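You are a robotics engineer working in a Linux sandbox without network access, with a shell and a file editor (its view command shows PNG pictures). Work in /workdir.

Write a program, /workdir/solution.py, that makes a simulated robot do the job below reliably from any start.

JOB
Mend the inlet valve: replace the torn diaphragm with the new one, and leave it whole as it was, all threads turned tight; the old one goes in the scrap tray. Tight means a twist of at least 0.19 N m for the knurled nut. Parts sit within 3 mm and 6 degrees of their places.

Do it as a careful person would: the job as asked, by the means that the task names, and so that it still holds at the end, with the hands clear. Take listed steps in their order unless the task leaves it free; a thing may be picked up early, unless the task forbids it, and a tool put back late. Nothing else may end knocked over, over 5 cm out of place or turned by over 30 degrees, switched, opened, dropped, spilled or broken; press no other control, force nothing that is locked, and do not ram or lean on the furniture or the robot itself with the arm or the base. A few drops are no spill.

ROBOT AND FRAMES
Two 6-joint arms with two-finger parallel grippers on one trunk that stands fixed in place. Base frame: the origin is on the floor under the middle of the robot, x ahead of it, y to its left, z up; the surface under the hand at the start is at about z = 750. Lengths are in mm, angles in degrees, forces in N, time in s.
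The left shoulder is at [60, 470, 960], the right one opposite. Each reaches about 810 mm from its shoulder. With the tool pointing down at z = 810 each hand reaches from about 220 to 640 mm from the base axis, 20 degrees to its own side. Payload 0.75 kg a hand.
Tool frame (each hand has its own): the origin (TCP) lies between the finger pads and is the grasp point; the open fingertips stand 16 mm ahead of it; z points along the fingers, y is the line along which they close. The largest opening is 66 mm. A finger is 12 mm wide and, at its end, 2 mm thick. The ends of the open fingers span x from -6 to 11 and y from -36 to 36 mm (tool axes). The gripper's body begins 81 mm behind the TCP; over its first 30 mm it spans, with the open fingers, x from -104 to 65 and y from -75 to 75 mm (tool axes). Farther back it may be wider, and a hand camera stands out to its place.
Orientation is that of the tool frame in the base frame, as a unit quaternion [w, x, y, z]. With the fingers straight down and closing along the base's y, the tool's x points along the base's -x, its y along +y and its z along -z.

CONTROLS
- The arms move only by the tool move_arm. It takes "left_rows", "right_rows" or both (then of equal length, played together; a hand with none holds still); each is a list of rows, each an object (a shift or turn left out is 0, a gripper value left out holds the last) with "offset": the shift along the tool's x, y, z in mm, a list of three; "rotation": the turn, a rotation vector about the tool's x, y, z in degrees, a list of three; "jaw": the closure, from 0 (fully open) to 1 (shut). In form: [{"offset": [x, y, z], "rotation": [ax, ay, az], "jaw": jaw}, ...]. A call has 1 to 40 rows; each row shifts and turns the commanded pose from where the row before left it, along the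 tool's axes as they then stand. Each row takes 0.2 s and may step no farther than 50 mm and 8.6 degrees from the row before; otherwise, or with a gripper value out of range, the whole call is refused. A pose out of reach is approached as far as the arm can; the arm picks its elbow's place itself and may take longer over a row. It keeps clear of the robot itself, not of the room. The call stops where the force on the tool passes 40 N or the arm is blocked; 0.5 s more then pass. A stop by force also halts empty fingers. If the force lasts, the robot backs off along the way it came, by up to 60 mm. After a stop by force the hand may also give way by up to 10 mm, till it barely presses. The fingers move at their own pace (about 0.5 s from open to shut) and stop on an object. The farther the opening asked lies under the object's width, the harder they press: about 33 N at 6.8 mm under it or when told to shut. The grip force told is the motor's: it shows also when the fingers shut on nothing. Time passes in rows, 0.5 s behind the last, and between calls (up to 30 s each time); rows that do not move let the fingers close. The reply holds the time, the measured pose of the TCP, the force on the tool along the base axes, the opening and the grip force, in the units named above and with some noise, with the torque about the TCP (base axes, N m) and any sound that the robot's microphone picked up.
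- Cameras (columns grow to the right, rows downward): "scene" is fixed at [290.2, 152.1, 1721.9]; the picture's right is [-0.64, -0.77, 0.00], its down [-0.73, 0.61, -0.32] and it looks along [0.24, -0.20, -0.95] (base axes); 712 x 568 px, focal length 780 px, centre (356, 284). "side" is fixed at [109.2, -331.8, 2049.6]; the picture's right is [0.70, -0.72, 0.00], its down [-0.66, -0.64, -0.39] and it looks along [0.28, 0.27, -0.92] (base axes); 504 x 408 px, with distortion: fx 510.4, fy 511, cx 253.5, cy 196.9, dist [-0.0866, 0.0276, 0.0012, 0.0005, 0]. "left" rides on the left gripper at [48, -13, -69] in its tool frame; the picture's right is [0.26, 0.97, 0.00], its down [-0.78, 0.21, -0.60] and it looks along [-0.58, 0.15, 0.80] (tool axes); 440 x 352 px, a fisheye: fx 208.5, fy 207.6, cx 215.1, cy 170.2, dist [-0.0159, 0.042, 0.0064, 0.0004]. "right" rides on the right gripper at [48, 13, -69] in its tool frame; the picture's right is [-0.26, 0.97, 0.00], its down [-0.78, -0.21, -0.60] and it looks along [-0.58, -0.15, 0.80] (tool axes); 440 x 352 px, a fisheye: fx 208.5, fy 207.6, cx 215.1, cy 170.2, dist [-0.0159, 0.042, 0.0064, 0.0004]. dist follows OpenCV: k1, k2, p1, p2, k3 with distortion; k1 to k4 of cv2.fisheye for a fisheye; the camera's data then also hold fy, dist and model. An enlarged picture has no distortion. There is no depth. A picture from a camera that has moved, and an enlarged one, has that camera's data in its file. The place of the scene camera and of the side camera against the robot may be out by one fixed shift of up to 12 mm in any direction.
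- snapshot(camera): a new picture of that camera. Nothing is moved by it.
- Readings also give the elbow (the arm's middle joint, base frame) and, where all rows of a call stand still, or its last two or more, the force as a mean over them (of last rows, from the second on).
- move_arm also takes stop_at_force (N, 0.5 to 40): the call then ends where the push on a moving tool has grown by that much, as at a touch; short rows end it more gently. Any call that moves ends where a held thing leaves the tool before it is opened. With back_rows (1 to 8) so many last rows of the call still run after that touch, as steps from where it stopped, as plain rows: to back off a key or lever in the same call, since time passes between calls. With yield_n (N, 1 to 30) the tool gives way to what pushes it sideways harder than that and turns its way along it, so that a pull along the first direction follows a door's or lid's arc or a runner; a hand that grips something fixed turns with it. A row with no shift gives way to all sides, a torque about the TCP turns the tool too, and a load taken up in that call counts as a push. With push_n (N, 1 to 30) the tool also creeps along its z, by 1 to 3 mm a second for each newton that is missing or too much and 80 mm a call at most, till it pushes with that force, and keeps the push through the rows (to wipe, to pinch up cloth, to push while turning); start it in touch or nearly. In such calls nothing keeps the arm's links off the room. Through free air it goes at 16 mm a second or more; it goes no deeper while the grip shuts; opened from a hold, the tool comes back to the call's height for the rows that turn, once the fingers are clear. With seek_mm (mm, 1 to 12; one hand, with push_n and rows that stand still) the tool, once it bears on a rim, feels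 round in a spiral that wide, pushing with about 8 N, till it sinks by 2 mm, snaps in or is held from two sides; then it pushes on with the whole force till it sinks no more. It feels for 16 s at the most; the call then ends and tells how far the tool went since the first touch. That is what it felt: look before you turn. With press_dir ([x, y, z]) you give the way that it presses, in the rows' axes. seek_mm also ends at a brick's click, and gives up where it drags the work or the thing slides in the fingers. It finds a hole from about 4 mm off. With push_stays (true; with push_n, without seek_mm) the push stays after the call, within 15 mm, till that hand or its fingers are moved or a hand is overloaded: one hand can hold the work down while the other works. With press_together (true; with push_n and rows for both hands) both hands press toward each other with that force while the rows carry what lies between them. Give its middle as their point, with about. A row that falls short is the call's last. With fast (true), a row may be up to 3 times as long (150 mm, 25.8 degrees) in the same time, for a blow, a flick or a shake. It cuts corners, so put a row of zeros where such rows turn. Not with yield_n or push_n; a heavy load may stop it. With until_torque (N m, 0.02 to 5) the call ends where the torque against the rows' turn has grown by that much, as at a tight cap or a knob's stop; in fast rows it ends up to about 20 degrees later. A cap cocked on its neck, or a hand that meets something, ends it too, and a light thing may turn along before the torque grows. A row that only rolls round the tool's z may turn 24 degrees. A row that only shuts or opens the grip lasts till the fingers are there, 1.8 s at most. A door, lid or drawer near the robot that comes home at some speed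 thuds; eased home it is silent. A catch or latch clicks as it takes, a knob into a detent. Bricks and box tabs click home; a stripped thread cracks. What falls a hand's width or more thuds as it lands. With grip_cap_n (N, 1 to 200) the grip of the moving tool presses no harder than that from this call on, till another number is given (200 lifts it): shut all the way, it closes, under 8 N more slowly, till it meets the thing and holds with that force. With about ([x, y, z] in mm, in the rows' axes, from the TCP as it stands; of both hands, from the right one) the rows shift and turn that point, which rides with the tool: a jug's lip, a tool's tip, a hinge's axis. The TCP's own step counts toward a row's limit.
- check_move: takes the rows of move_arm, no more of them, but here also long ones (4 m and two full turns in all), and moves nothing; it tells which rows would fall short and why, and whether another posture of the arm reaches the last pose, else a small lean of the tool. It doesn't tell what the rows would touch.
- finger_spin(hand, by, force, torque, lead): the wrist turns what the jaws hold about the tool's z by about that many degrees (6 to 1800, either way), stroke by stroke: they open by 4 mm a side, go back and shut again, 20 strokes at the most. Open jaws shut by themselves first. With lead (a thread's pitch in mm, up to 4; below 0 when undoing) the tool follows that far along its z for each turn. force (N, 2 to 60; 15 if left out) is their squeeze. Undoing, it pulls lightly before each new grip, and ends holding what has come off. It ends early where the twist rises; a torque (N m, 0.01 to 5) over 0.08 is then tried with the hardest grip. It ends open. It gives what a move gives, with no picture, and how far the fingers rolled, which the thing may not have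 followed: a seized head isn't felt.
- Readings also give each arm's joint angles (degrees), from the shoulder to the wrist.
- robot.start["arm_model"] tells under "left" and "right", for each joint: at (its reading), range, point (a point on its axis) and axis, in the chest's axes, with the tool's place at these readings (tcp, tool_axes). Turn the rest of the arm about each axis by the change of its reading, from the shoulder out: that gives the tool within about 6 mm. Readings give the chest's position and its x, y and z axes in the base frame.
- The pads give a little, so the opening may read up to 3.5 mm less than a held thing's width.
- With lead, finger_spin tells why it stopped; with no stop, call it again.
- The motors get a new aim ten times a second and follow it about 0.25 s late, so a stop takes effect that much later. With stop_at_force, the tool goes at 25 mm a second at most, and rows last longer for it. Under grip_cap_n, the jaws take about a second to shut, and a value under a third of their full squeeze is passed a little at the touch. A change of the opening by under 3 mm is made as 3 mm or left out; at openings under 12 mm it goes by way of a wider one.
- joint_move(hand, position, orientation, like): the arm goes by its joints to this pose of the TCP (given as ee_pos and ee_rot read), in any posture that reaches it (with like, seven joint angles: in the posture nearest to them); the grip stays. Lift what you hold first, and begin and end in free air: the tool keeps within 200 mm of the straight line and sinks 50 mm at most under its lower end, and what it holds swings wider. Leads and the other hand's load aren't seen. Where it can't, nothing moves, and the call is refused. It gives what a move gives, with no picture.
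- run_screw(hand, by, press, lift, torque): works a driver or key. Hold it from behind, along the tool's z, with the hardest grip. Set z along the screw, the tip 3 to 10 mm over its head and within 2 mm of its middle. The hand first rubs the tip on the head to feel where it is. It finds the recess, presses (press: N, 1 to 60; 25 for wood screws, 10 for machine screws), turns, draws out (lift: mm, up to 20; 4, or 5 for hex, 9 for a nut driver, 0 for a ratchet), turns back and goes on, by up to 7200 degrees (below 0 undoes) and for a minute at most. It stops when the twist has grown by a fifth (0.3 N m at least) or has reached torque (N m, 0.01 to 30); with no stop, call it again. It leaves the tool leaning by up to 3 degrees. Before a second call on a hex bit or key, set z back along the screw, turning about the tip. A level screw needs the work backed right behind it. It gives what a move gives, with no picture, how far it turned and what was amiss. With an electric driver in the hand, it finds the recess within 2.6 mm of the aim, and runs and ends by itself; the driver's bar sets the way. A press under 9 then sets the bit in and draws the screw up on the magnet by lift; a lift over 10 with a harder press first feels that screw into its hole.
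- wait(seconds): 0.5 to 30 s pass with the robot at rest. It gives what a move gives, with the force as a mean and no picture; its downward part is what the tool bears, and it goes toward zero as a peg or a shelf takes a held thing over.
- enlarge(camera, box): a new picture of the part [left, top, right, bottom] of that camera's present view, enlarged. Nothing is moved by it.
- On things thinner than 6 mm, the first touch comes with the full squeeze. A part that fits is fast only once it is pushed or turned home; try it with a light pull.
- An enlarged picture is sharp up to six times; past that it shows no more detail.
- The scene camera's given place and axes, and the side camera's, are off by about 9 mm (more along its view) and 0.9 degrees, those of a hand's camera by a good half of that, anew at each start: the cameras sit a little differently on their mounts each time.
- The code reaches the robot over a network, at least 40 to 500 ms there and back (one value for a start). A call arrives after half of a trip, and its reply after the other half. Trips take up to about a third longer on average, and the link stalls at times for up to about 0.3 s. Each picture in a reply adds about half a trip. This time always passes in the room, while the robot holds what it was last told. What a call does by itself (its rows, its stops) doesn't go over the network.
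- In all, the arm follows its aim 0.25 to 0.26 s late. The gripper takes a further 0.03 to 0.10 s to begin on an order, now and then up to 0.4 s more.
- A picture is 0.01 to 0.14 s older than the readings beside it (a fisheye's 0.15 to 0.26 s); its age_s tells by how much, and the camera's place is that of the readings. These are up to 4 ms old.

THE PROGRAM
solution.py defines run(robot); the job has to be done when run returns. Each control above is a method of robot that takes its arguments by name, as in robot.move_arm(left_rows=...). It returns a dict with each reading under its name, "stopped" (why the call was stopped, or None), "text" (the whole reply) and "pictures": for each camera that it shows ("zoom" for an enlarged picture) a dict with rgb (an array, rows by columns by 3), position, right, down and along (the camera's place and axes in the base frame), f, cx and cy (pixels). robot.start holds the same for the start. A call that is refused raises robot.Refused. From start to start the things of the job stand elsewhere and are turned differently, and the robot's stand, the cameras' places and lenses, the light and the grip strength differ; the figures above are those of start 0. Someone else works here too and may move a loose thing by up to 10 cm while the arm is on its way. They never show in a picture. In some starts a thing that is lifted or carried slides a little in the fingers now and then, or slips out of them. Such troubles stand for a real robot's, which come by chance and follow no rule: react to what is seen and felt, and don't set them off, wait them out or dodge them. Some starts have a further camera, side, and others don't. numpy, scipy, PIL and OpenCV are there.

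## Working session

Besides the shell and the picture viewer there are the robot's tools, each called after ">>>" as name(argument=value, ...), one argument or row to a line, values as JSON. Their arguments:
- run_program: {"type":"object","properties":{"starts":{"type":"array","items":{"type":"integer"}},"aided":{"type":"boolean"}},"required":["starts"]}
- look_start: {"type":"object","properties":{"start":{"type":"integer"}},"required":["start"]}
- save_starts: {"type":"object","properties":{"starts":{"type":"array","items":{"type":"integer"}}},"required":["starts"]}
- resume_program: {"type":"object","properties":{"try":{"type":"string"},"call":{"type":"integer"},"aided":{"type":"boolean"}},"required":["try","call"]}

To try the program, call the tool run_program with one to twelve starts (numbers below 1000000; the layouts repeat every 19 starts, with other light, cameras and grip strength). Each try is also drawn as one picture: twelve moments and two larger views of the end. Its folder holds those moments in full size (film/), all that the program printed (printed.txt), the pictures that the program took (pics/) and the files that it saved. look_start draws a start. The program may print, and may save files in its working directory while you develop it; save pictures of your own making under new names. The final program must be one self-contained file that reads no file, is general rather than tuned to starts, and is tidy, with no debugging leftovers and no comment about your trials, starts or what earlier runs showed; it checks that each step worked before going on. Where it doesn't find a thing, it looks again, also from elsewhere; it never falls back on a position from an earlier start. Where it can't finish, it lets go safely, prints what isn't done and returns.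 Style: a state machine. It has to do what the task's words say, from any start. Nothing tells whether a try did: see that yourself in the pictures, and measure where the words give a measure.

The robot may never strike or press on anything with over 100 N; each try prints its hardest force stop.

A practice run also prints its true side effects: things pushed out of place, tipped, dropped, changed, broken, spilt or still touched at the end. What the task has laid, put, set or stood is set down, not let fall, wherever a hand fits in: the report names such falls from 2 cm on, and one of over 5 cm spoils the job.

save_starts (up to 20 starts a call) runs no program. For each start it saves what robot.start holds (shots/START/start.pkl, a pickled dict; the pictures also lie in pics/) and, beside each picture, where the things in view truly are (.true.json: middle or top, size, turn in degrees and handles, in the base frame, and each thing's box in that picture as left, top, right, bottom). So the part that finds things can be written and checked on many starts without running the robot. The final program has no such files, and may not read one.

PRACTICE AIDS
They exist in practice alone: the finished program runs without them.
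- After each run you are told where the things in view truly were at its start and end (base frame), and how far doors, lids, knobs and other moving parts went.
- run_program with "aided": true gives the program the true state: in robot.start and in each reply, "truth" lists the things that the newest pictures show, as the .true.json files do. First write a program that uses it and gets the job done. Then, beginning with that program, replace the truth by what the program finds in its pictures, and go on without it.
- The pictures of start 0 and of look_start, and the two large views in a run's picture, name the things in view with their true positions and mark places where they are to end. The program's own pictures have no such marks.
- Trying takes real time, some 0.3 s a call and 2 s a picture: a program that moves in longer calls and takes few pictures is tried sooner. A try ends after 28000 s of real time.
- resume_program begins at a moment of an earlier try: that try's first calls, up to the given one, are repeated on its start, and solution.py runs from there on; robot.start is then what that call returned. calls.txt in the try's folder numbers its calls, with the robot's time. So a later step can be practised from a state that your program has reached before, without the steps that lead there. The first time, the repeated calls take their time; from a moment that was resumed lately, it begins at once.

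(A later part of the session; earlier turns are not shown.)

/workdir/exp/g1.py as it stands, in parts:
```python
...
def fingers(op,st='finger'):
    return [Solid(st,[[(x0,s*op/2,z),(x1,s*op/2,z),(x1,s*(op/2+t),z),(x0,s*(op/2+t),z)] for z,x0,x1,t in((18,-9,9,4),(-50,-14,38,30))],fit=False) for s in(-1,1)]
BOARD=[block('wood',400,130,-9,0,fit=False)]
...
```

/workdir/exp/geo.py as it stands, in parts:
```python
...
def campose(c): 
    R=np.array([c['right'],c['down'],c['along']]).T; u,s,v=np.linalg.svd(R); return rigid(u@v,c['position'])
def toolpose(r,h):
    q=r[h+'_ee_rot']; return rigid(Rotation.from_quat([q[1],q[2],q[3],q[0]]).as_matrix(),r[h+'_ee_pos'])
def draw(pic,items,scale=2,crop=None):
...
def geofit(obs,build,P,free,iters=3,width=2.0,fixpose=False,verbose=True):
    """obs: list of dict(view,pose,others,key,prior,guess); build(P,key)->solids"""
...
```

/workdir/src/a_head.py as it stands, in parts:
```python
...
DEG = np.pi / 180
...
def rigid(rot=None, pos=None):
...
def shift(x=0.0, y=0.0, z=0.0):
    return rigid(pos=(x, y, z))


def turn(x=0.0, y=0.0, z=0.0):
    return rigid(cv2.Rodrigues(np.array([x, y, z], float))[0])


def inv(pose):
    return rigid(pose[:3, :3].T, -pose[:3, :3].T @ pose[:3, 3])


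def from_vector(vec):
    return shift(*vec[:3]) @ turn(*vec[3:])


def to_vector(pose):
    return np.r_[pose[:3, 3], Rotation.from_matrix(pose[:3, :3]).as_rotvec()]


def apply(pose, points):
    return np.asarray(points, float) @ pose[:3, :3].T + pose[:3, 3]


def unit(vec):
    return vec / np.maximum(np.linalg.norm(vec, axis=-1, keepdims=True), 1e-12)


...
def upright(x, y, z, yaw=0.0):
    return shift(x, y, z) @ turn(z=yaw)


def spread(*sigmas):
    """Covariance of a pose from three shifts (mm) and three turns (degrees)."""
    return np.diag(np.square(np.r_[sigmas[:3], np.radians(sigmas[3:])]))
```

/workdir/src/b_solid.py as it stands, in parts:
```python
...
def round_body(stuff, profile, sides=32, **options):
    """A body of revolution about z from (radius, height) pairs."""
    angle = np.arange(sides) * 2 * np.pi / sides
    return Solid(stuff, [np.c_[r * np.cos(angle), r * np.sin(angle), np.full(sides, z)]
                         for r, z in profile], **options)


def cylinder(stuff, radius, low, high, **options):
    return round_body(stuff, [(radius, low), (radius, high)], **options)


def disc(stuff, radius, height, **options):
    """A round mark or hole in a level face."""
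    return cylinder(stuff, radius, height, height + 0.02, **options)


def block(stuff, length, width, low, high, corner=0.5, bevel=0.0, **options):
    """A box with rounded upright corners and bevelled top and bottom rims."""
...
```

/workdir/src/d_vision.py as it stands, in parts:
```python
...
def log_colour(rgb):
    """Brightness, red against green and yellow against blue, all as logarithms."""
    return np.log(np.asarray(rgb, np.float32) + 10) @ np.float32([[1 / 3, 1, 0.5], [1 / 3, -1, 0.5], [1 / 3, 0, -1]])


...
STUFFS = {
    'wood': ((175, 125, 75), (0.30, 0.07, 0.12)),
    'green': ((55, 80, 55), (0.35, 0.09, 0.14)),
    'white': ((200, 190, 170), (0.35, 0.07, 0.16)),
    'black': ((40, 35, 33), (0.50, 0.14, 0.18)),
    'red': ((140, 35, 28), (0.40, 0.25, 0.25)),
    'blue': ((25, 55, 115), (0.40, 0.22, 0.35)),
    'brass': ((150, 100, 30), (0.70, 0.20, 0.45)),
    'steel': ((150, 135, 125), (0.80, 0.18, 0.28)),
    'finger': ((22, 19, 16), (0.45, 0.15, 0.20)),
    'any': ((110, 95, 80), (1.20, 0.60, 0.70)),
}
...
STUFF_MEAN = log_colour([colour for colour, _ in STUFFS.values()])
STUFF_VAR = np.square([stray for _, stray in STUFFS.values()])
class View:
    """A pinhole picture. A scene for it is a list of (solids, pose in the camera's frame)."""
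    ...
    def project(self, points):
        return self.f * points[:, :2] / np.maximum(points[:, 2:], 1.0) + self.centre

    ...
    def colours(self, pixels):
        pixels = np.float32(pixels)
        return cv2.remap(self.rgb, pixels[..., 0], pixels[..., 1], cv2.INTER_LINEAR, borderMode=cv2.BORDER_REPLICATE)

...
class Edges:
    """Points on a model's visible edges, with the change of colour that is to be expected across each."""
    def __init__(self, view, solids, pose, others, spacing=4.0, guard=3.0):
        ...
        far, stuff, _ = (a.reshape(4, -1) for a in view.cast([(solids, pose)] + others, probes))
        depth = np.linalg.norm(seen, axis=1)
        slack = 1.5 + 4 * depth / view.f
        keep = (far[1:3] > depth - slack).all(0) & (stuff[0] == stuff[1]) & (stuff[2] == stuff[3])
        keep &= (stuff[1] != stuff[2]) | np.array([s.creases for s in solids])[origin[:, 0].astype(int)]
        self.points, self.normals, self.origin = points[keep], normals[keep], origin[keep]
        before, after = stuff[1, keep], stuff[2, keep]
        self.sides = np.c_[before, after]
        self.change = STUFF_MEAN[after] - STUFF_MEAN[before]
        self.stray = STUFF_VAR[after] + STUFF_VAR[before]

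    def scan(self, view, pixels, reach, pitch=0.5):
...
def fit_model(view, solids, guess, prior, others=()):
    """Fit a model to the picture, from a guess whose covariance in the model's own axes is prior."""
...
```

View /tmp/m0.png

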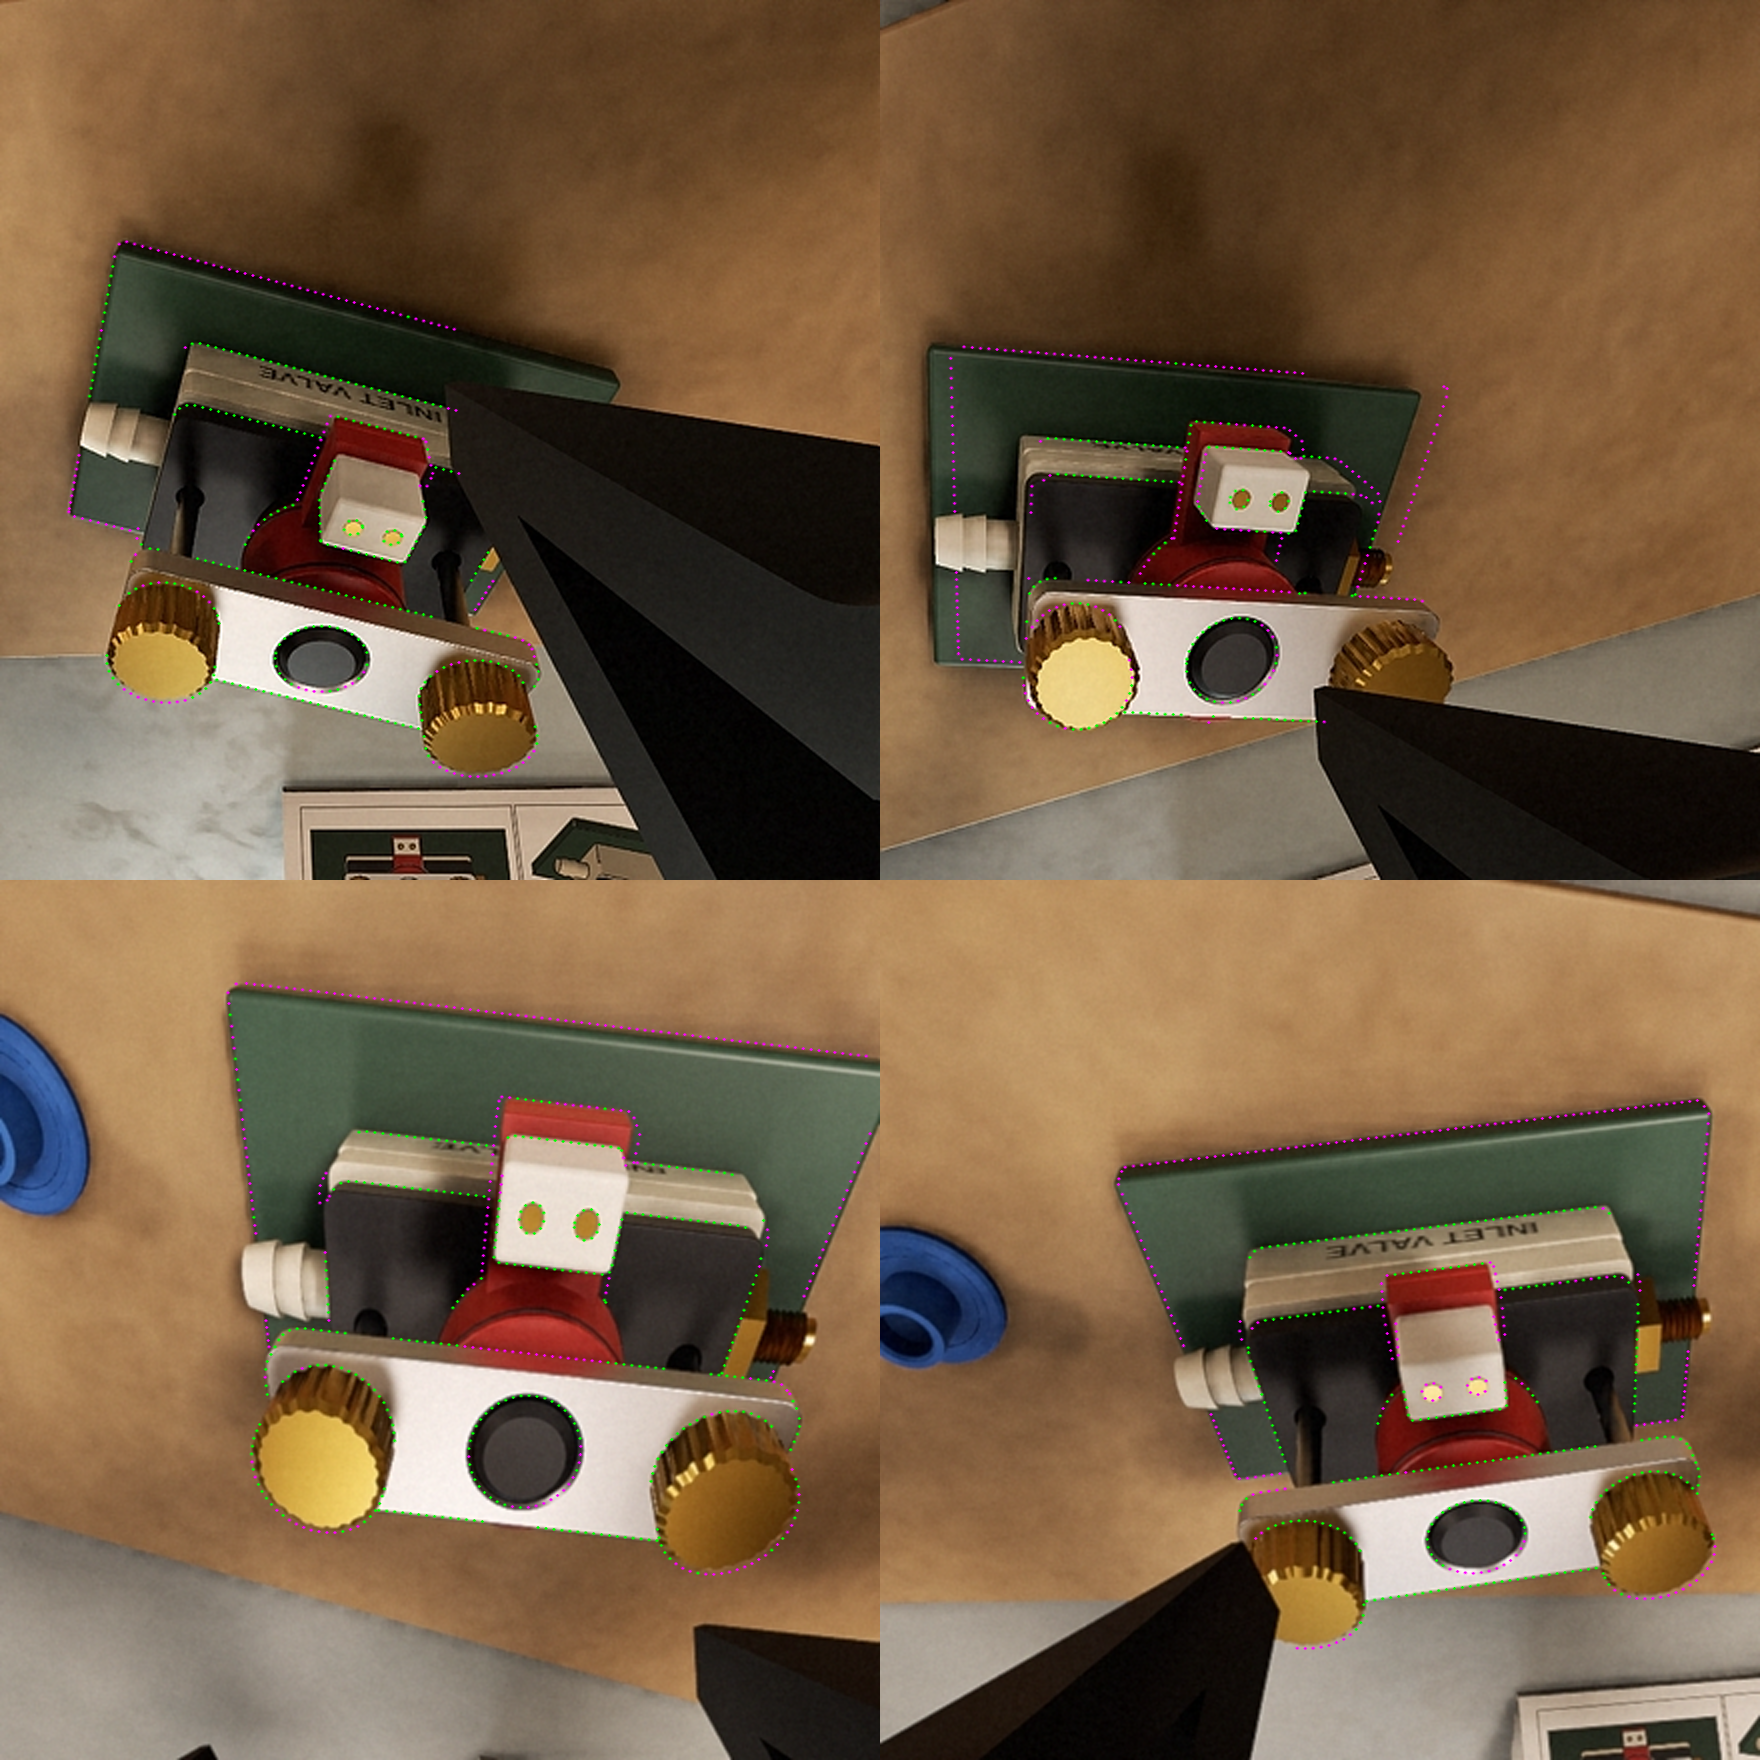

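```bash
cd /workdir/exp; cat > g2.py <<'E'
from geo import *
from g1 import fingers,BOARD
P=dict(pl=150,pw=96,ph=8,p0=0,pb=1.0,bl=100,bw=54,bc=5,nl=96,nw=50,nh=49,nc=5,cr=21,c0=65,c1=94.5,kw=23,ky=44,k1=80,k0=66,gl=20,gw=13,gy=35,g1=96,yl=100,yw=30,y0=94.5,y1=102,yc=6,hr=11,nr=12.3,n1=116.5,sx=38,dr=2,dx=4.5,bh=42,n0=42,nb=0.8,yb=0.5,gb=0.6)
def build(P,k=None):
    g=type('G',(),P)
    X=turn(y=np.pi/2)
    nut=lambda x:round_body('brass',[(g.nr-g.nb,102),(g.nr,102+g.nb),(g.nr,g.n1-g.nb),(g.nr-g.nb,g.n1)],at=shift(x))
    return [block('green',g.pl,g.pw,g.p0,g.ph,2,g.pb),block('white',g.bl,g.bw,g.ph,g.bh,g.bc),
      cylinder('white',8,50,76,at=shift(z=25)@X,fit=False),cylinder('brass',13,-60,-50,at=shift(z=25)@X,fit=False),cylinder('brass',7,-76,-60,at=shift(z=25)@X,fit=False),
      block('black',g.nl,g.nw,g.n0,g.nh,g.nc),cylinder('steel',4,42,100,at=shift(38),fit=False),cylinder('steel',4,42,100,at=shift(-38),fit=False),
      cylinder('red',g.cr,g.c0,g.c1),block('red',g.kw,g.ky-10,g.k0,g.k1,at=shift(y=-(g.ky+10)/2)),block('white',g.gl,g.gw,78,g.g1,1.2,g.gb,at=shift(y=-g.gy)),
      disc('brass',g.dr,g.g1,at=shift(g.dx,-g.gy)),disc('brass',g.dr,g.g1,at=shift(-g.dx,-g.gy)),
      block('steel',g.yl,g.yw,g.y0,g.y1,g.yc,g.yb),disc('black',g.hr,g.y1),nut(g.sx),nut(-g.sx)]
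def load(runs):
  obs=[]
  for run in runs:
    L=pickle.load(open(f'/workdir/runs/{run}/log.pkl','rb')); s=L[0][1]
    b=[t for t in s['truth'] if t['name']=='inlet valve body'][0]; V=upright(*b['centre'][:2],759,b['yaw']*DEG)
    mount=inv(toolpose(s,'right'))@campose(s['pictures']['right'])
    for e in L[1:]:
        if e[0]=='jaw': continue
        pic=e[2]['pictures']['zoom']; obs.append(dict(view=View(pic),pic=pic,key=0,run=run,e=e,V=V,mount=mount,read=inv(campose(pic))@V,prior=spread(9,9,9,9,9,9)))
  return obs
if __name__=='__main__':
  obs=load(('004_start0','004_start4'))
  off={'004_start0':[12,16,-3,2.5,-4.3,2.4],'004_start4':[-13,8,2,3.2,2,-3.8]}
  for rnd in range(3):
    for o in obs:
        guess=o['read']@from_vector(np.array(off[o['run']])*[1,1,1,DEG,DEG,DEG]) if rnd==0 else o['pose']
        o['others']=[(fingers(66),inv(o['mount'])),(BOARD,guess)]
        f=fit_model(o['view'],build(P),guess,spread(4,4,4,1.5,1.5,1.5),o['others']); o['pose']=o['guess']=f.pose; o['share']=f.share; o['others'][1]=(BOARD,f.pose)
    print(np.round([o['share'] for o in obs],2))
    geofit([o for o in obs if o['share']>0.5],build,P,[k for k in P if k not in('pl','p0','c1')],iters=3,width=[2.5,1.5,1][rnd])
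  pickle.dump((P,[{k:v for k,v in o.items() if k in('pose','run','V','share')} for o in obs]),open('/tmp/obs.pkl','wb'))
  cv2.imwrite('/tmp/m0.png',np.hstack([draw(o['pic'],[(build(P),o['pose'])]+o['others']) for o in [obs[6],obs[35]]]))
E
time python3 g2.py
```

```text
[0.64 0.67 0.69 0.62 0.69 0.77 0.68 0.63 0.65 0.63 0.69 0.69 0.71 0.64
 0.68 0.63 0.68 0.61 0.59 0.42 0.72 0.67 0.75 0.7  0.75 0.66 0.76 0.74
 0.78 0.72 0.73 0.61 0.68 0.6  0.54 0.56 0.51 0.62 0.53 0.58 0.56 0.58
 0.6  0.64 0.54 0.58 0.62 0.57 0.49 0.56 0.65 0.59 0.49 0.5  0.74 0.58
 0.75 0.56 0.72 0.68 0.73 0.73 0.75 0.71 0.73]
med res 0.15 pw=95.23(0.20) ph=14.54(0.36) pb=3.58(0.36) bl=96.27(0.26) bw=56.53(0.22) bc=2.94(0.27) nl=95.92(0.18) nw=50.19(0.18) nh=50.39(0.28) nc=4.21(0.19) cr=20.57(0.10) c0=64.99(0.36) kw=21.98(0.11) ky=44.02(0.10) k1=77.69(0.37) k0=66.55(0.22) gl=19.97(0.07) gw=13.01(0.08) gy=34.97(0.07) g1=97.00(0.21) yl=99.26(0.20) yw=29.30(0.11) y0=95.65(0.16) y1=103.31(0.15) yc=4.52(0.18) hr=11.35(0.03) nr=12.28(0.03) n1=117.56(0.28) sx=37.89(0.08) dr=1.96(0.02) dx=4.48(0.03) bh=41.56(0.45) n0=43.55(0.25) nb=1.43(0.15) yb=-0.31(0.10) gb=0.86(0.13)
[0.79 0.74 0.75 0.77 0.79 0.8  0.74 0.76 0.72 0.76 0.74 0.82 0.83 0.76
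 0.76 0.77 0.77 0.71 0.67 0.74 0.89 0.76 0.88 0.77 0.89 0.83 0.89 0.89
 0.9  0.84 0.86 0.65 0.72 0.67 0.61 0.69 0.65 0.71 0.59 0.66 0.59 0.58
 0.66 0.67 0.57 0.75 0.71 0.68 0.56 0.67 0.68 0.66 0.58 0.59 0.78 0.64
 0.79 0.66 0.79 0.79 0.78 0.77 0.78 0.78 0.8 ]
med res 0.11 pw=95.07(0.22) ph=14.73(0.33) pb=3.74(0.31) bl=96.16(0.25) bw=56.34(0.23) bc=2.81(0.26) nl=95.92(0.18) nw=50.05(0.19) nh=50.47(0.28) nc=4.24(0.19) cr=20.53(0.11) c0=64.93(0.37) kw=21.98(0.10) ky=43.96(0.10) k1=77.66(0.36) k0=66.60(0.21) gl=19.97(0.07) gw=12.98(0.08) gy=34.93(0.07) g1=97.01(0.20) yl=99.57(0.20) yw=29.86(0.10) y0=95.58(0.15) y1=103.59(0.14) yc=4.99(0.17) hr=11.41(0.03) nr=12.32(0.03) n1=117.83(0.28) sx=37.90(0.08) dr=1.96(0.02) dx=4.49(0.03) bh=41.74(0.45) n0=43.67(0.24) nb=1.62(0.15) yb=0.23(0.09) gb=0.86(0.13)
[0.79 0.75 0.75 0.76 0.81 0.8  0.71 0.75 0.76 0.77 0.74 0.84 0.85 0.79
 0.78 0.8  0.77 0.71 0.67 0.76 0.89 0.76 0.88 0.79 0.88 0.84 0.89 0.89
 0.91 0.86 0.87 0.67 0.73 0.66 0.61 0.69 0.65 0.71 0.6  0.68 0.59 0.59
 0.67 0.68 0.58 0.77 0.71 0.67 0.6  0.67 0.67 0.66 0.6  0.6  0.79 0.66
 0.79 0.68 0.78 0.82 0.78 0.77 0.78 0.78 0.8 ]
med res 0.10 pw=94.92(0.24) ph=14.69(0.33) pb=3.70(0.32) bl=96.15(0.27) bw=56.11(0.25) bc=2.77(0.28) nl=95.92(0.18) nw=49.91(0.20) nh=50.49(0.29) nc=4.25(0.19) cr=20.48(0.12) c0=64.78(0.40) kw=21.98(0.10) ky=43.94(0.10) k1=77.63(0.36) k0=66.58(0.22) gl=19.97(0.07) gw=12.97(0.08) gy=34.93(0.07) g1=96.97(0.20) yl=99.63(0.20) yw=29.90(0.09) y0=95.59(0.15) y1=103.61(0.14) yc=4.99(0.17) hr=11.43(0.03) nr=12.35(0.03) n1=117.88(0.28) sx=37.91(0.08) dr=1.96(0.02) dx=4.49(0.03) bh=41.78(0.46) n0=43.64(0.24) nb=1.66(0.15) yb=0.26(0.09) gb=0.84(0.13)
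real	0m29.824s
user	0m57.943s
sys	0m0.274s
```

View /tmp/m0.png

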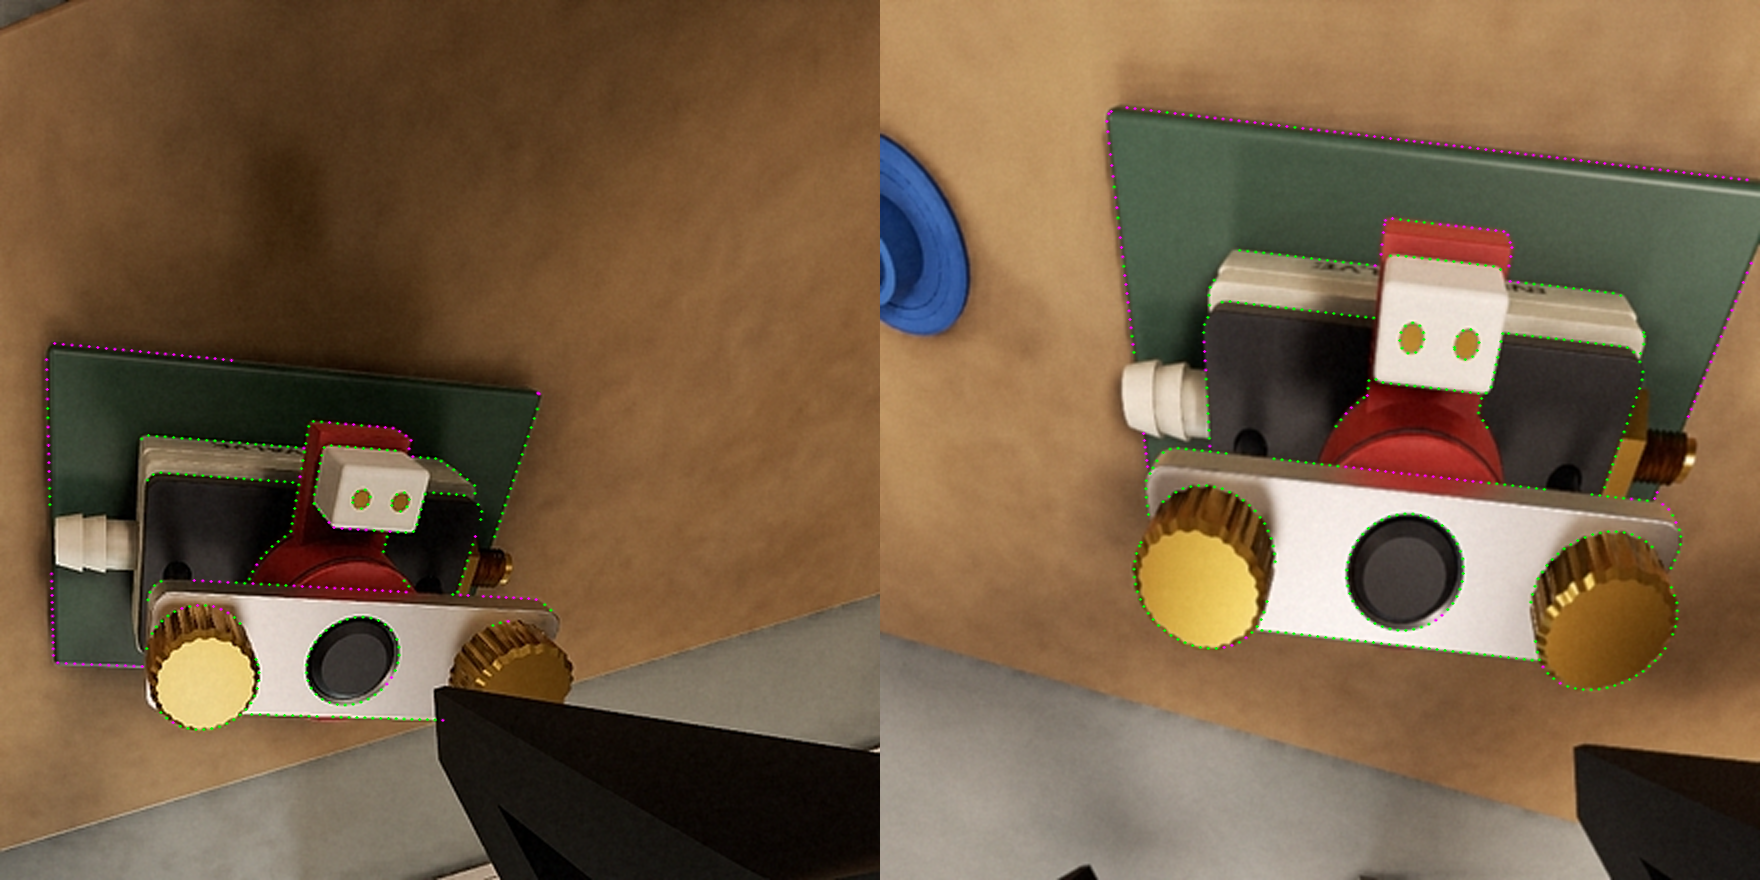

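```bash
cd /workdir/exp; cat > g3.py <<'E'
from g2 import *
P,O=pickle.load(open('/tmp/obs.pkl','rb')); obs=load(('004_start0','004_start4'))
st={}
for o,k in zip(obs,O):
    e=Edges(o['view'],build(P),k['pose'],[(fingers(66),inv(o['mount'])),(BOARD,k['pose'])]); px=o['view'].project(apply(k['pose'],e.points))
    a=o['view'].colours((px-2*e.normals)[None])[0]; b=o['view'].colours((px+2*e.normals)[None])[0]
    for (s,t),x,y in zip(e.sides,a,b):
        if s>t: s,t,x,y=t,s,y,x
        st.setdefault((STUFF_NAMES[s],STUFF_NAMES[t],o['run'][-1]),[]).append(np.r_[x,y])
for k,v in sorted(st.items()):
    v=np.array(v)
    if len(v)<150: continue
    d=log_colour(v[:,3:])-log_colour(v[:,:3])
    print(k,len(v),np.median(v,0).round(),'d',np.median(d,0).round(2),'sd',d.std(0).round(2),'exp',(STUFF_MEAN[STUFF_NAMES.index(k[1])]-STUFF_MEAN[STUFF_NAMES.index(k[0])]).round(2))
o=obs[35]; im=o['pic']['rgb']
print(im[58:76,200]); 
cv2.imwrite('/tmp/m0.png',np.hstack([cv2.resize(im[30:130,95:195,::-1],None,fx=6,fy=6,interpolation=cv2.INTER_NEAREST),cv2.resize(cv2.imread('/workdir/runs/002_start0/pics/009_zoom.png')[330:530,70:270],None,fx=3,fy=3)]))
E
python3 g3.py
```

```text
('black', 'brass', '0') 223 [30. 24. 19. 73. 40. 14.] d [0.47 0.18 0.69] sd [0.58 0.16 0.28] exp [0.66 0.27 1.1 ]
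('black', 'brass', '4') 231 [49. 41. 34. 77. 53. 21.] d [0.1  0.2  0.86] sd [0.45 0.12 0.27] exp [0.66 0.27 1.1 ]
('black', 'red', '0') 372 [11.  5.  3. 63. 12.  8.] d [0.63 0.86 0.51] sd [0.46 0.18 0.14] exp [0.32 1.1  0.67]
('black', 'red', '4') 386 [ 28.  12.   9. 101.  27.  20.] d [0.64 0.6  0.39] sd [0.47 0.23 0.18] exp [0.32 1.1  0.67]
('black', 'steel', '0') 1358 [ 42.  36.  31. 217. 205. 195.] d [ 1.16 -0.04 -0.05] sd [0.94 0.1  0.17] exp [ 1.16 -0.01  0.02]
('black', 'steel', '4') 1456 [ 51.  43.  38. 212. 201. 194.] d [ 0.95 -0.03 -0.03] sd [0.65 0.08 0.11] exp [ 1.16 -0.01  0.02]
('brass', 'any', '0') 640 [125.  90.  35. 144. 120.  84.] d [ 0.38 -0.16 -0.63] sd [0.58 0.14 0.29] exp [ 0.16 -0.24 -0.98]
('brass', 'any', '4') 599 [138.  97.  40. 148. 110.  73.] d [ 0.25 -0.09 -0.53] sd [0.5  0.14 0.29] exp [ 0.16 -0.24 -0.98]
('brass', 'steel', '0') 888 [ 83.  51.  18. 134. 104.  73.] d [ 0.63 -0.2  -0.55] sd [0.56 0.13 0.29] exp [ 0.5  -0.28 -1.08]
('brass', 'steel', '4') 1136 [ 92.  59.  25. 155. 130. 107.] d [ 0.73 -0.21 -0.6 ] sd [0.43 0.09 0.23] exp [ 0.5  -0.28 -1.08]
('green', 'black', '0') 241 [34. 39. 28. 34. 31. 26.] d [-0.15  0.18 -0.04] sd [0.41 0.1  0.09] exp [-0.46  0.43 -0.06]
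('green', 'black', '4') 268 [57. 62. 49. 52. 47. 43.] d [-0.15  0.17 -0.04] sd [0.46 0.1  0.16] exp [-0.46  0.43 -0.06]
('green', 'red', '0') 273 [ 16.  17.   7. 107.  29.  17.] d [0.73 1.13 0.5 ] sd [0.2  0.12 0.1 ] exp [-0.13  1.53  0.61]
('green', 'red', '4') 223 [ 77.  77.  59. 163.  63.  45.] d [0.07 0.89 0.48] sd [0.13 0.09 0.09] exp [-0.13  1.53  0.61]
('green', 'steel', '4') 182 [ 64.  65.  52. 142. 112.  83.] d [0.58 0.17 0.13] sd [0.35 0.1  0.13] exp [ 0.7   0.42 -0.04]
('green', 'white', '0') 1082 [14. 19.  9. 84. 71. 52.] d [1.23 0.32 0.05] sd [0.33 0.1  0.09] exp [ 1.    0.37 -0.03]
('green', 'white', '4') 1083 [ 58.  66.  50. 143. 127. 100.] d [0.71 0.22 0.07] sd [0.26 0.05 0.06] exp [ 1.    0.37 -0.03]
('red', 'steel', '0') 576 [93. 15.  9. 92. 33. 24.] d [ 0.37 -0.53 -0.24] sd [0.27 0.23 0.11] exp [ 0.83 -1.11 -0.65]
('red', 'steel', '4') 638 [145.  40.  32. 141.  58.  47.] d [ 0.21 -0.34 -0.16] sd [0.36 0.27 0.16] exp [ 0.83 -1.11 -0.65]
('steel', 'any', '0') 681 [222. 210. 201. 138. 117.  84.] d [-0.59  0.17  0.34] sd [0.29 0.11 0.17] exp [-0.34  0.04  0.1 ]
('steel', 'any', '4') 543 [226. 216. 210. 134.  99.  71.] d [-0.75  0.22  0.39] sd [0.3  0.08 0.12] exp [-0.34  0.04  0.1 ]
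('white', 'black', '0') 1177 [127. 108.  83.  25.  17.  11.] d [-1.25  0.06  0.04] sd [0.54 0.08 0.09] exp [-1.45  0.06 -0.03]
('white', 'black', '4') 1230 [189. 171. 147.  51.  42.  34.] d [-1.16  0.08  0.1 ] sd [0.39 0.08 0.1 ] exp [-1.45  0.06 -0.03]
('white', 'brass', '0') 427 [205. 187. 164. 172. 126.  50.] d [-0.5   0.21  0.8 ] sd [0.34 0.09 0.17] exp [-0.79  0.33  1.07]
('white', 'brass', '4') 486 [235. 222. 208. 171. 125.  56.] d [-0.69  0.24  0.77] sd [0.31 0.09 0.19] exp [-0.79  0.33  1.07]
('white', 'red', '0') 918 [159. 131. 106.  77.  13.   7.] d [-1.33  1.05  0.59] sd [0.61 0.22 0.15] exp [-1.13  1.16  0.64]
('white', 'red', '4') 1010 [209. 182. 162. 126.  41.  30.] d [-0.95  0.9   0.52] sd [0.58 0.2  0.13] exp [-1.13  1.16  0.64]
('wood', 'brass', '4') 302 [133.  96.  63.  98.  60.  17.] d [-0.51  0.13  0.6 ] sd [0.37 0.08 0.17] exp [-0.37  0.06  0.58]
('wood', 'green', '0') 2119 [85. 60. 36. 35. 41. 27.] d [-0.39 -0.39 -0.29] sd [0.22 0.08 0.09] exp [-0.57 -0.64 -0.46]
('wood', 'green', '4') 2796 [140. 104.  71.  63.  68.  50.] d [-0.46 -0.33 -0.23] sd [0.23 0.08 0.12] exp [-0.57 -0.64 -0.46]
('wood', 'steel', '0') 209 [128.  92.  56. 106.  79.  55.] d [-0.14 -0.02 -0.11] sd [0.47 0.1  0.18] exp [ 0.13 -0.22 -0.5 ]
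('wood', 'steel', '4') 384 [130.  94.  64. 149. 115.  87.] d [ 0.13 -0.1  -0.22] sd [0.42 0.09 0.14] exp [ 0.13 -0.22 -0.5 ]
[[135  99  65]
 [139 104  71]
 [134 100  72]
 [113  85  57]
 [ 95  77  50]
 [ 81  71  47]
 [ 56  59  37]
 [ 59  72  49]
 [ 66  81  60]
 [ 76  93  72]
 [ 90 105  85]
 [ 96 110  89]
 [ 88 101  81]
 [ 77  94  73]
 [ 73  90  70]
 [ 72  87  69]
 [ 73  89  69]
 [ 71  86  66]]
```

View /tmp/m0.png

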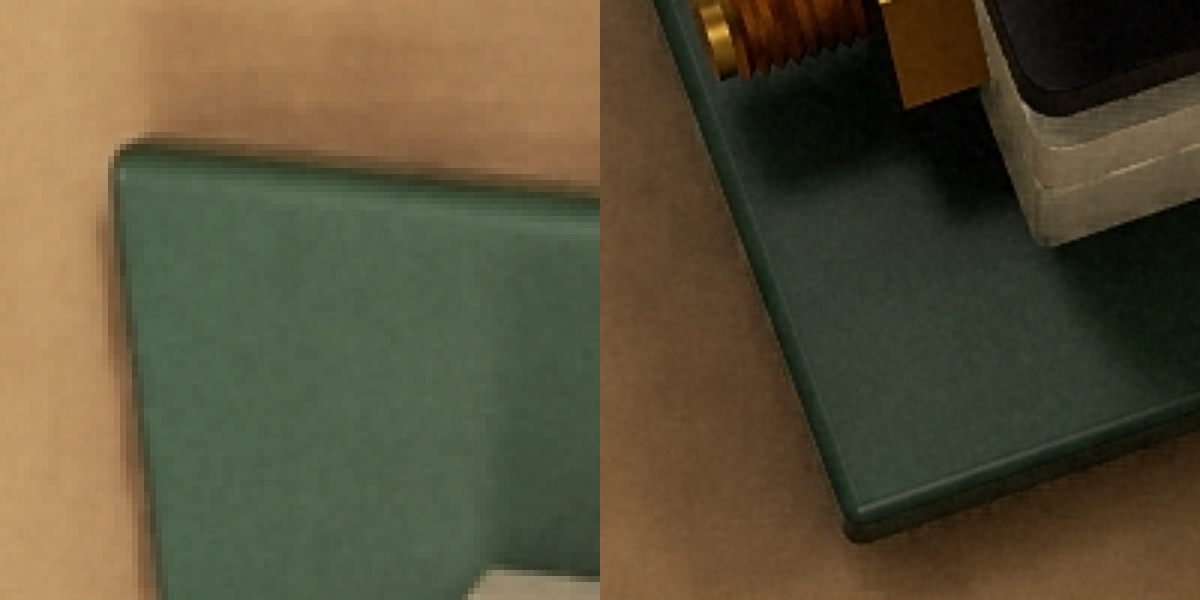

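```bash
cd /workdir/exp; python3 - <<'E'
import re
s=open('../src/d_vision.py').read()
s=s.replace("""        self.change = STUFF_MEAN[after] - STUFF_MEAN[before]
        self.stray = STUFF_VAR[after] + STUFF_VAR[before]
""","""        self.change = (STUFF_MEAN[after] - STUFF_MEAN[before]) * [0.85, 0.65, 0.62]
        self.stray = STUFF_VAR[after] + STUFF_VAR[before] + np.square(self.change * [0.15, 0.3, 0.3])
""")
s=s.replace("""    'wood': ((175, 125, 75), (0.30, 0.07, 0.12)),
    'green': ((55, 80, 55), (0.35, 0.09, 0.14)),
    'white': ((200, 190, 170), (0.35, 0.07, 0.16)),
    'black': ((40, 35, 33), (0.50, 0.14, 0.18)),
    'red': ((140, 35, 28), (0.40, 0.25, 0.25)),""","""    'wood': ((160, 115, 70), (0.25, 0.06, 0.10)),
    'green': ((55, 72, 52), (0.25, 0.07, 0.10)),
    'white': ((200, 185, 162), (0.35, 0.06, 0.10)),
    'black': ((40, 34, 30), (0.45, 0.12, 0.14)),
    'red': ((140, 30, 24), (0.35, 0.20, 0.15)),""")
s=s.replace("'brass': ((150, 100, 30), (0.70, 0.20, 0.45))","'brass': ((150, 100, 30), (0.55, 0.14, 0.30))").replace("'steel': ((150, 135, 125), (0.80, 0.18, 0.28))","'steel': ((160, 140, 125), (0.70, 0.20, 0.22))").replace("(1.20, 0.60, 0.70)","(1.00, 0.40, 0.45)")
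open('../src/d_vision.py','w').write(s)
s=open('g2.py').read()
s=s.replace("ph=8,p0=0,pb=1.0,bl=100,bw=54,bc=5","ph=8,p0=0,pb=1.2,bl=96,bw=56,bc=3").replace("('pl','p0','c1')","('sx','y1','c1','p0')").replace("y1=102,","y1=102.3,").replace("nb=0.8","nb=1.5").replace("kw=23","kw=22").replace("hr=11,","hr=11.4,").replace("2,g.pb)","2.5,g.pb)")
open('g2.py','w').write(s)
E
export OMP_NUM_THREADS=1; python3 g2.py | tail -6
cat > kin.py <<'E'
from g2 import *
from scipy.optimize import least_squares
class Chain:
    def __init__(s,m,chest):
        k=[0,1,3,4,5,6]; s.at=np.radians(np.array(m['at'])[k]); s.p=np.array(m['point'])[k]+chest; s.a=unit(np.array(m['axis'])[k])
        u,_,v=np.linalg.svd(np.array(m['tool_axes']).T); s.T=rigid(u@v,np.array(m['tcp'])+chest)
    def fk(s,q,n=6):
        T=np.eye(4)
        for p,a,d in list(zip(s.p,s.a,q-s.at))[:n]:
            R=cv2.Rodrigues(a*d)[0]; T=T@rigid(R,p-R@p)
        return T@s.T if n==6 else T
if __name__=='__main__':
  P,O=pickle.load(open('/tmp/obs.pkl','rb')); obs=load(('004_start0','004_start4'))
  np.set_printoptions(precision=2,suppress=True,linewidth=170)
  U=np.array([1,1,1,DEG,DEG,DEG])
  for run in('004_start0','004_start4'):
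    s=pickle.load(open(f'/workdir/runs/{run}/log.pkl','rb'))[0][1]; ch=Chain(s['arm_model']['right'],[0,0,960])
    oo=[(o,k) for o,k in zip(obs,O) if o['run']==run]
    Q=[];C=[];D=[];E=[];M=[]
    for o,k in oo:
        r=o['e'][1]; q=np.radians(np.array(r['right_joint angles'])[[0,1,3,4,5,6]]); T=toolpose(r,'right')
        E.append(to_vector(inv(ch.fk(q))@T)/U); M.append(to_vector(inv(o['mount'])@inv(T)@campose(o['pic']))/U)
        q2=least_squares(lambda x:np.r_[to_vector(inv(ch.fk(x))@T)/U/[.05,.05,.05,.04,.04,.04],(x-q)/DEG/.04],q).x
        qc=least_squares(lambda x:to_vector(inv(ch.fk(x))@rigid(o['e'][0][1],o['e'][0][0]))/U,q).x
        Q.append(q2);C.append(k['pose']);D.append((qc-q2)/DEG)
    print('fk-vs-read mean',np.mean(E,0),'sd',np.std(E,0),'mount sd',np.std(M,0)); mount=oo[0][0]['mount'];V=oo[0][0]['V']
    Q=np.array(Q);D=np.array(D)
    if run[-1]=='4': print(np.c_[Q/DEG,D][-12:])
    def res(x,mode):
        out=[]
        for q,c,d in zip(Q,C,D):
            dq=x[:6]*DEG
            if mode>=1:
                s1=np.sin(q[1]+11.3*DEG); s2=np.sin(q[1]+q[2]); s3=np.sin(q[1]+q[2]+q[4])
                dq=dq+np.array([0,x[18]*s1+x[19]*s2,x[20]*s2,0,x[21]*s3,0])*DEG
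            if mode>=2: dq=dq+np.tanh(d/0.05)*x[22:28]*DEG
            out.append(to_vector(inv(V@from_vector(x[12:18]*U))@ch.fk(q+dq)@from_vector(x[6:12]*U)@mount@c@shift(z=90)@shift(z=0))/U-[0,0,90,0,0,0])
        return np.array(out)
    for mode in(0,1,2):
        sig=np.r_[[3]*6,4,4,4,.5,.5,.5,.5,.5,.5,.1,.1,.5,[3]*4,[.3]*6]
        f=least_squares(lambda x:np.r_[(res(x,mode)/[.5,.5,.5,.3,.3,.3]).ravel(),x/sig],np.zeros(28))
        R=res(f.x,mode); print(run,mode,'rms',R.std(0),'\n  dq',f.x[:6],'mount',f.x[6:12],'V',f.x[12:18],'g',f.x[18:22],'bl',f.x[22:])
        if mode==0 and run[-1]=='4': print(R[-12:])
E
python3 kin.py
```

```text
[0.94 0.93 0.96 0.87 0.89 0.96 0.91 0.96 0.88 0.86 0.95 0.92 0.9  0.91
 0.94 0.92 0.87 0.94 0.94 0.86 0.93 0.97 0.93 0.88 0.94 0.93 0.95 0.94
 0.96 0.89 0.95 0.95 0.88 0.92 0.82 0.9  0.92 0.84 0.96 0.87 0.95 0.93
 0.89 0.87 0.95 0.89 0.93 0.94 0.93 0.91 0.88 0.93 0.92 0.92 0.91 0.96
 0.91 0.87 0.91 0.93 0.91 0.92 0.91 0.9  0.92]
med res 0.11 pl=150.34(0.15) pw=96.12(0.14) ph=13.00(0.32) pb=3.35(0.25) bl=96.39(0.22) bw=56.28(0.12) bc=2.79(0.25) nl=96.17(0.14) nw=50.10(0.13) nh=49.08(0.23) nc=4.21(0.18) cr=20.58(0.10) c0=63.66(0.31) kw=22.01(0.08) ky=44.13(0.06) k1=76.45(0.30) k0=65.46(0.17) gl=19.97(0.07) gw=13.04(0.08) gy=35.13(0.04) g1=95.62(0.13) yl=99.87(0.12) yw=30.04(0.08) y0=94.41(0.10) yc=5.05(0.16) hr=11.45(0.02) nr=12.38(0.03) n1=115.50(0.11) dr=1.97(0.02) dx=4.50(0.03) bh=40.54(0.38) n0=42.23(0.21) nb=0.44(0.09) yb=0.27(0.08) gb=0.21(0.13)
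fk-vs-read mean [-0.07  0.04 -0.05 -0.   -0.01 -0.  ] sd [0.27 0.27 0.33 0.06 0.06 0.07] mount sd [0.18 0.16 0.16 0.05 0.05 0.05]
004_start0 0 rms [1.33 0.76 0.64 0.16 0.09 0.12] 
  dq [-0.95 -0.39  0.59  4.04 -1.96  1.42] mount [ 5.87 -0.47 -4.22 -0.72 -0.22  0.04] V [-2.56  1.68 -0.5  -0.01 -0.22 -0.27] g [0. 0. 0. 0.] bl [0. 0. 0. 0. 0. 0.]
004_start0 1 rms [1.07 0.83 0.31 0.17 0.19 0.12] 
  dq [-1.03  0.09 -4.98  4.2  -2.17  1.61] mount [ 5.88 -0.39 -5.27 -0.67 -0.19  0.05] V [-1.16  0.7   0.23 -0.16 -0.2  -0.55] g [ 0.44 -1.17  6.28 -0.86] bl [0. 0. 0. 0. 0. 0.]
004_start0 2 rms [1.04 0.8  0.3  0.16 0.19 0.13] 
  dq [-1.06 -0.01 -5.1   4.21 -2.23  1.67] mount [ 5.88 -0.34 -4.67 -0.63 -0.14  0.05] V [-1.04  0.62  0.27 -0.18 -0.19 -0.6 ] g [ 0.47 -1.21  6.49 -0.88] bl [-0.04 -0.01  0.    0.02 -0.06  0.05]
fk-vs-read mean [-0.03  0.02 -0.01  0.   -0.02 -0.01] sd [0.24 0.2  0.28 0.05 0.06 0.05] mount sd [0.18 0.17 0.17 0.06 0.04 0.05]
[[44.21 34.05 61.29 -1.82 85.58 65.14 -0.06  0.38 -0.12  0.15 -0.27 -0.09]
 [45.9  31.56 73.61 -0.32 76.01 65.88 -0.   -1.36  0.6   0.36 -0.39 -0.04]
 [49.58 26.71 81.71 -2.01 71.51 68.8  -0.2  -1.41  0.71 -0.15 -0.53  0.29]
 [45.86 29.8  74.72 -0.2  75.22 65.79  0.03  0.4  -0.51  0.24  0.4   0.04]
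 [42.59 26.12 83.03  1.58 69.7  58.91  0.21 -1.62  0.69 -0.12 -0.26  0.13]
 [45.98 30.3  74.01  0.29 75.73 65.58 -0.09 -0.1   0.2  -0.25 -0.11  0.26]
 [46.36 32.95 63.72  4.78 82.23 65.41 -0.11 -0.13  0.35  0.39 -0.24 -0.04]
 [46.   32.01 73.    0.34 76.2  65.53 -0.1  -1.81  1.21 -0.3  -0.58  0.31]
 [45.46 32.   73.66  1.24 75.38 63.77 -0.13 -0.91  1.02  0.24 -0.64 -0.09]
 [45.72 31.76 73.68  0.31 75.89 65.35  0.18 -1.56  0.53 -0.27 -0.27  0.49]
 [45.5  29.66 69.41  1.04 82.39 65.75 -0.17 -1.2  -0.08  0.39 -0.26  0.15]
 [45.82 29.81 73.67  0.33 76.29 65.82  0.07  0.39  0.54 -0.29 -0.68  0.01]]
004_start4 0 rms [0.25 0.33 0.45 0.07 0.12 0.04] 
  dq [-0.83 -0.24 -0.2   0.19  2.76 -4.26] mount [ 0.75 -0.27  2.26 -0.05  1.15 -0.12] V [ 1.82 -1.95  0.25  0.32  0.06 -0.61] g [0. 0. 0. 0.] bl [0. 0. 0. 0. 0. 0.]
[[ 0.15  0.09 -0.12 -0.06  0.02 -0.03]
 [ 0.26  0.19 -0.13 -0.    0.08 -0.05]
 [ 0.21 -0.18  0.02  0.12 -0.04  0.03]
 [ 0.26  0.18 -0.4   0.    0.02 -0.04]
 [ 0.37  0.48  0.29  0.1   0.09 -0.06]
 [ 0.4   0.12 -0.23 -0.08  0.02 -0.05]
 [-0.01 -0.47 -0.55 -0.02 -0.04  0.04]
 [ 0.27  0.16  0.   -0.01  0.05 -0.04]
 [ 0.21  0.28 -0.1  -0.02  0.08 -0.  ]
 [-0.02  0.17 -0.12  0.04  0.07 -0.04]
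 [-0.09 -0.28  0.12  0.02  0.01  0.03]
 [ 0.13  0.34 -0.16  0.01  0.07 -0.09]]
004_start4 1 rms [0.21 0.34 0.2  0.05 0.15 0.06] 
  dq [-0.83 -0.31  1.11  0.18  3.14 -4.37] mount [ 1.08 -0.42  2.28 -0.12  1.02 -0.12] V [ 0.8  -0.89 -0.24  0.35 -0.02 -0.52] g [-0.57  0.97 -2.14  0.26] bl [0. 0. 0. 0. 0. 0.]
004_start4 2 rms [0.22 0.33 0.19 0.05 0.15 0.06] 
  dq [-0.84 -0.44  0.92  0.19  3.14 -4.36] mount [ 1.14 -0.41  2.07 -0.13  1.02 -0.12] V [ 0.78 -0.88 -0.23  0.34 -0.02 -0.54] g [-0.6   1.15 -1.96  0.24] bl [ 0.01 -0.01  0.01  0.01 -0.01 -0.  ]
```

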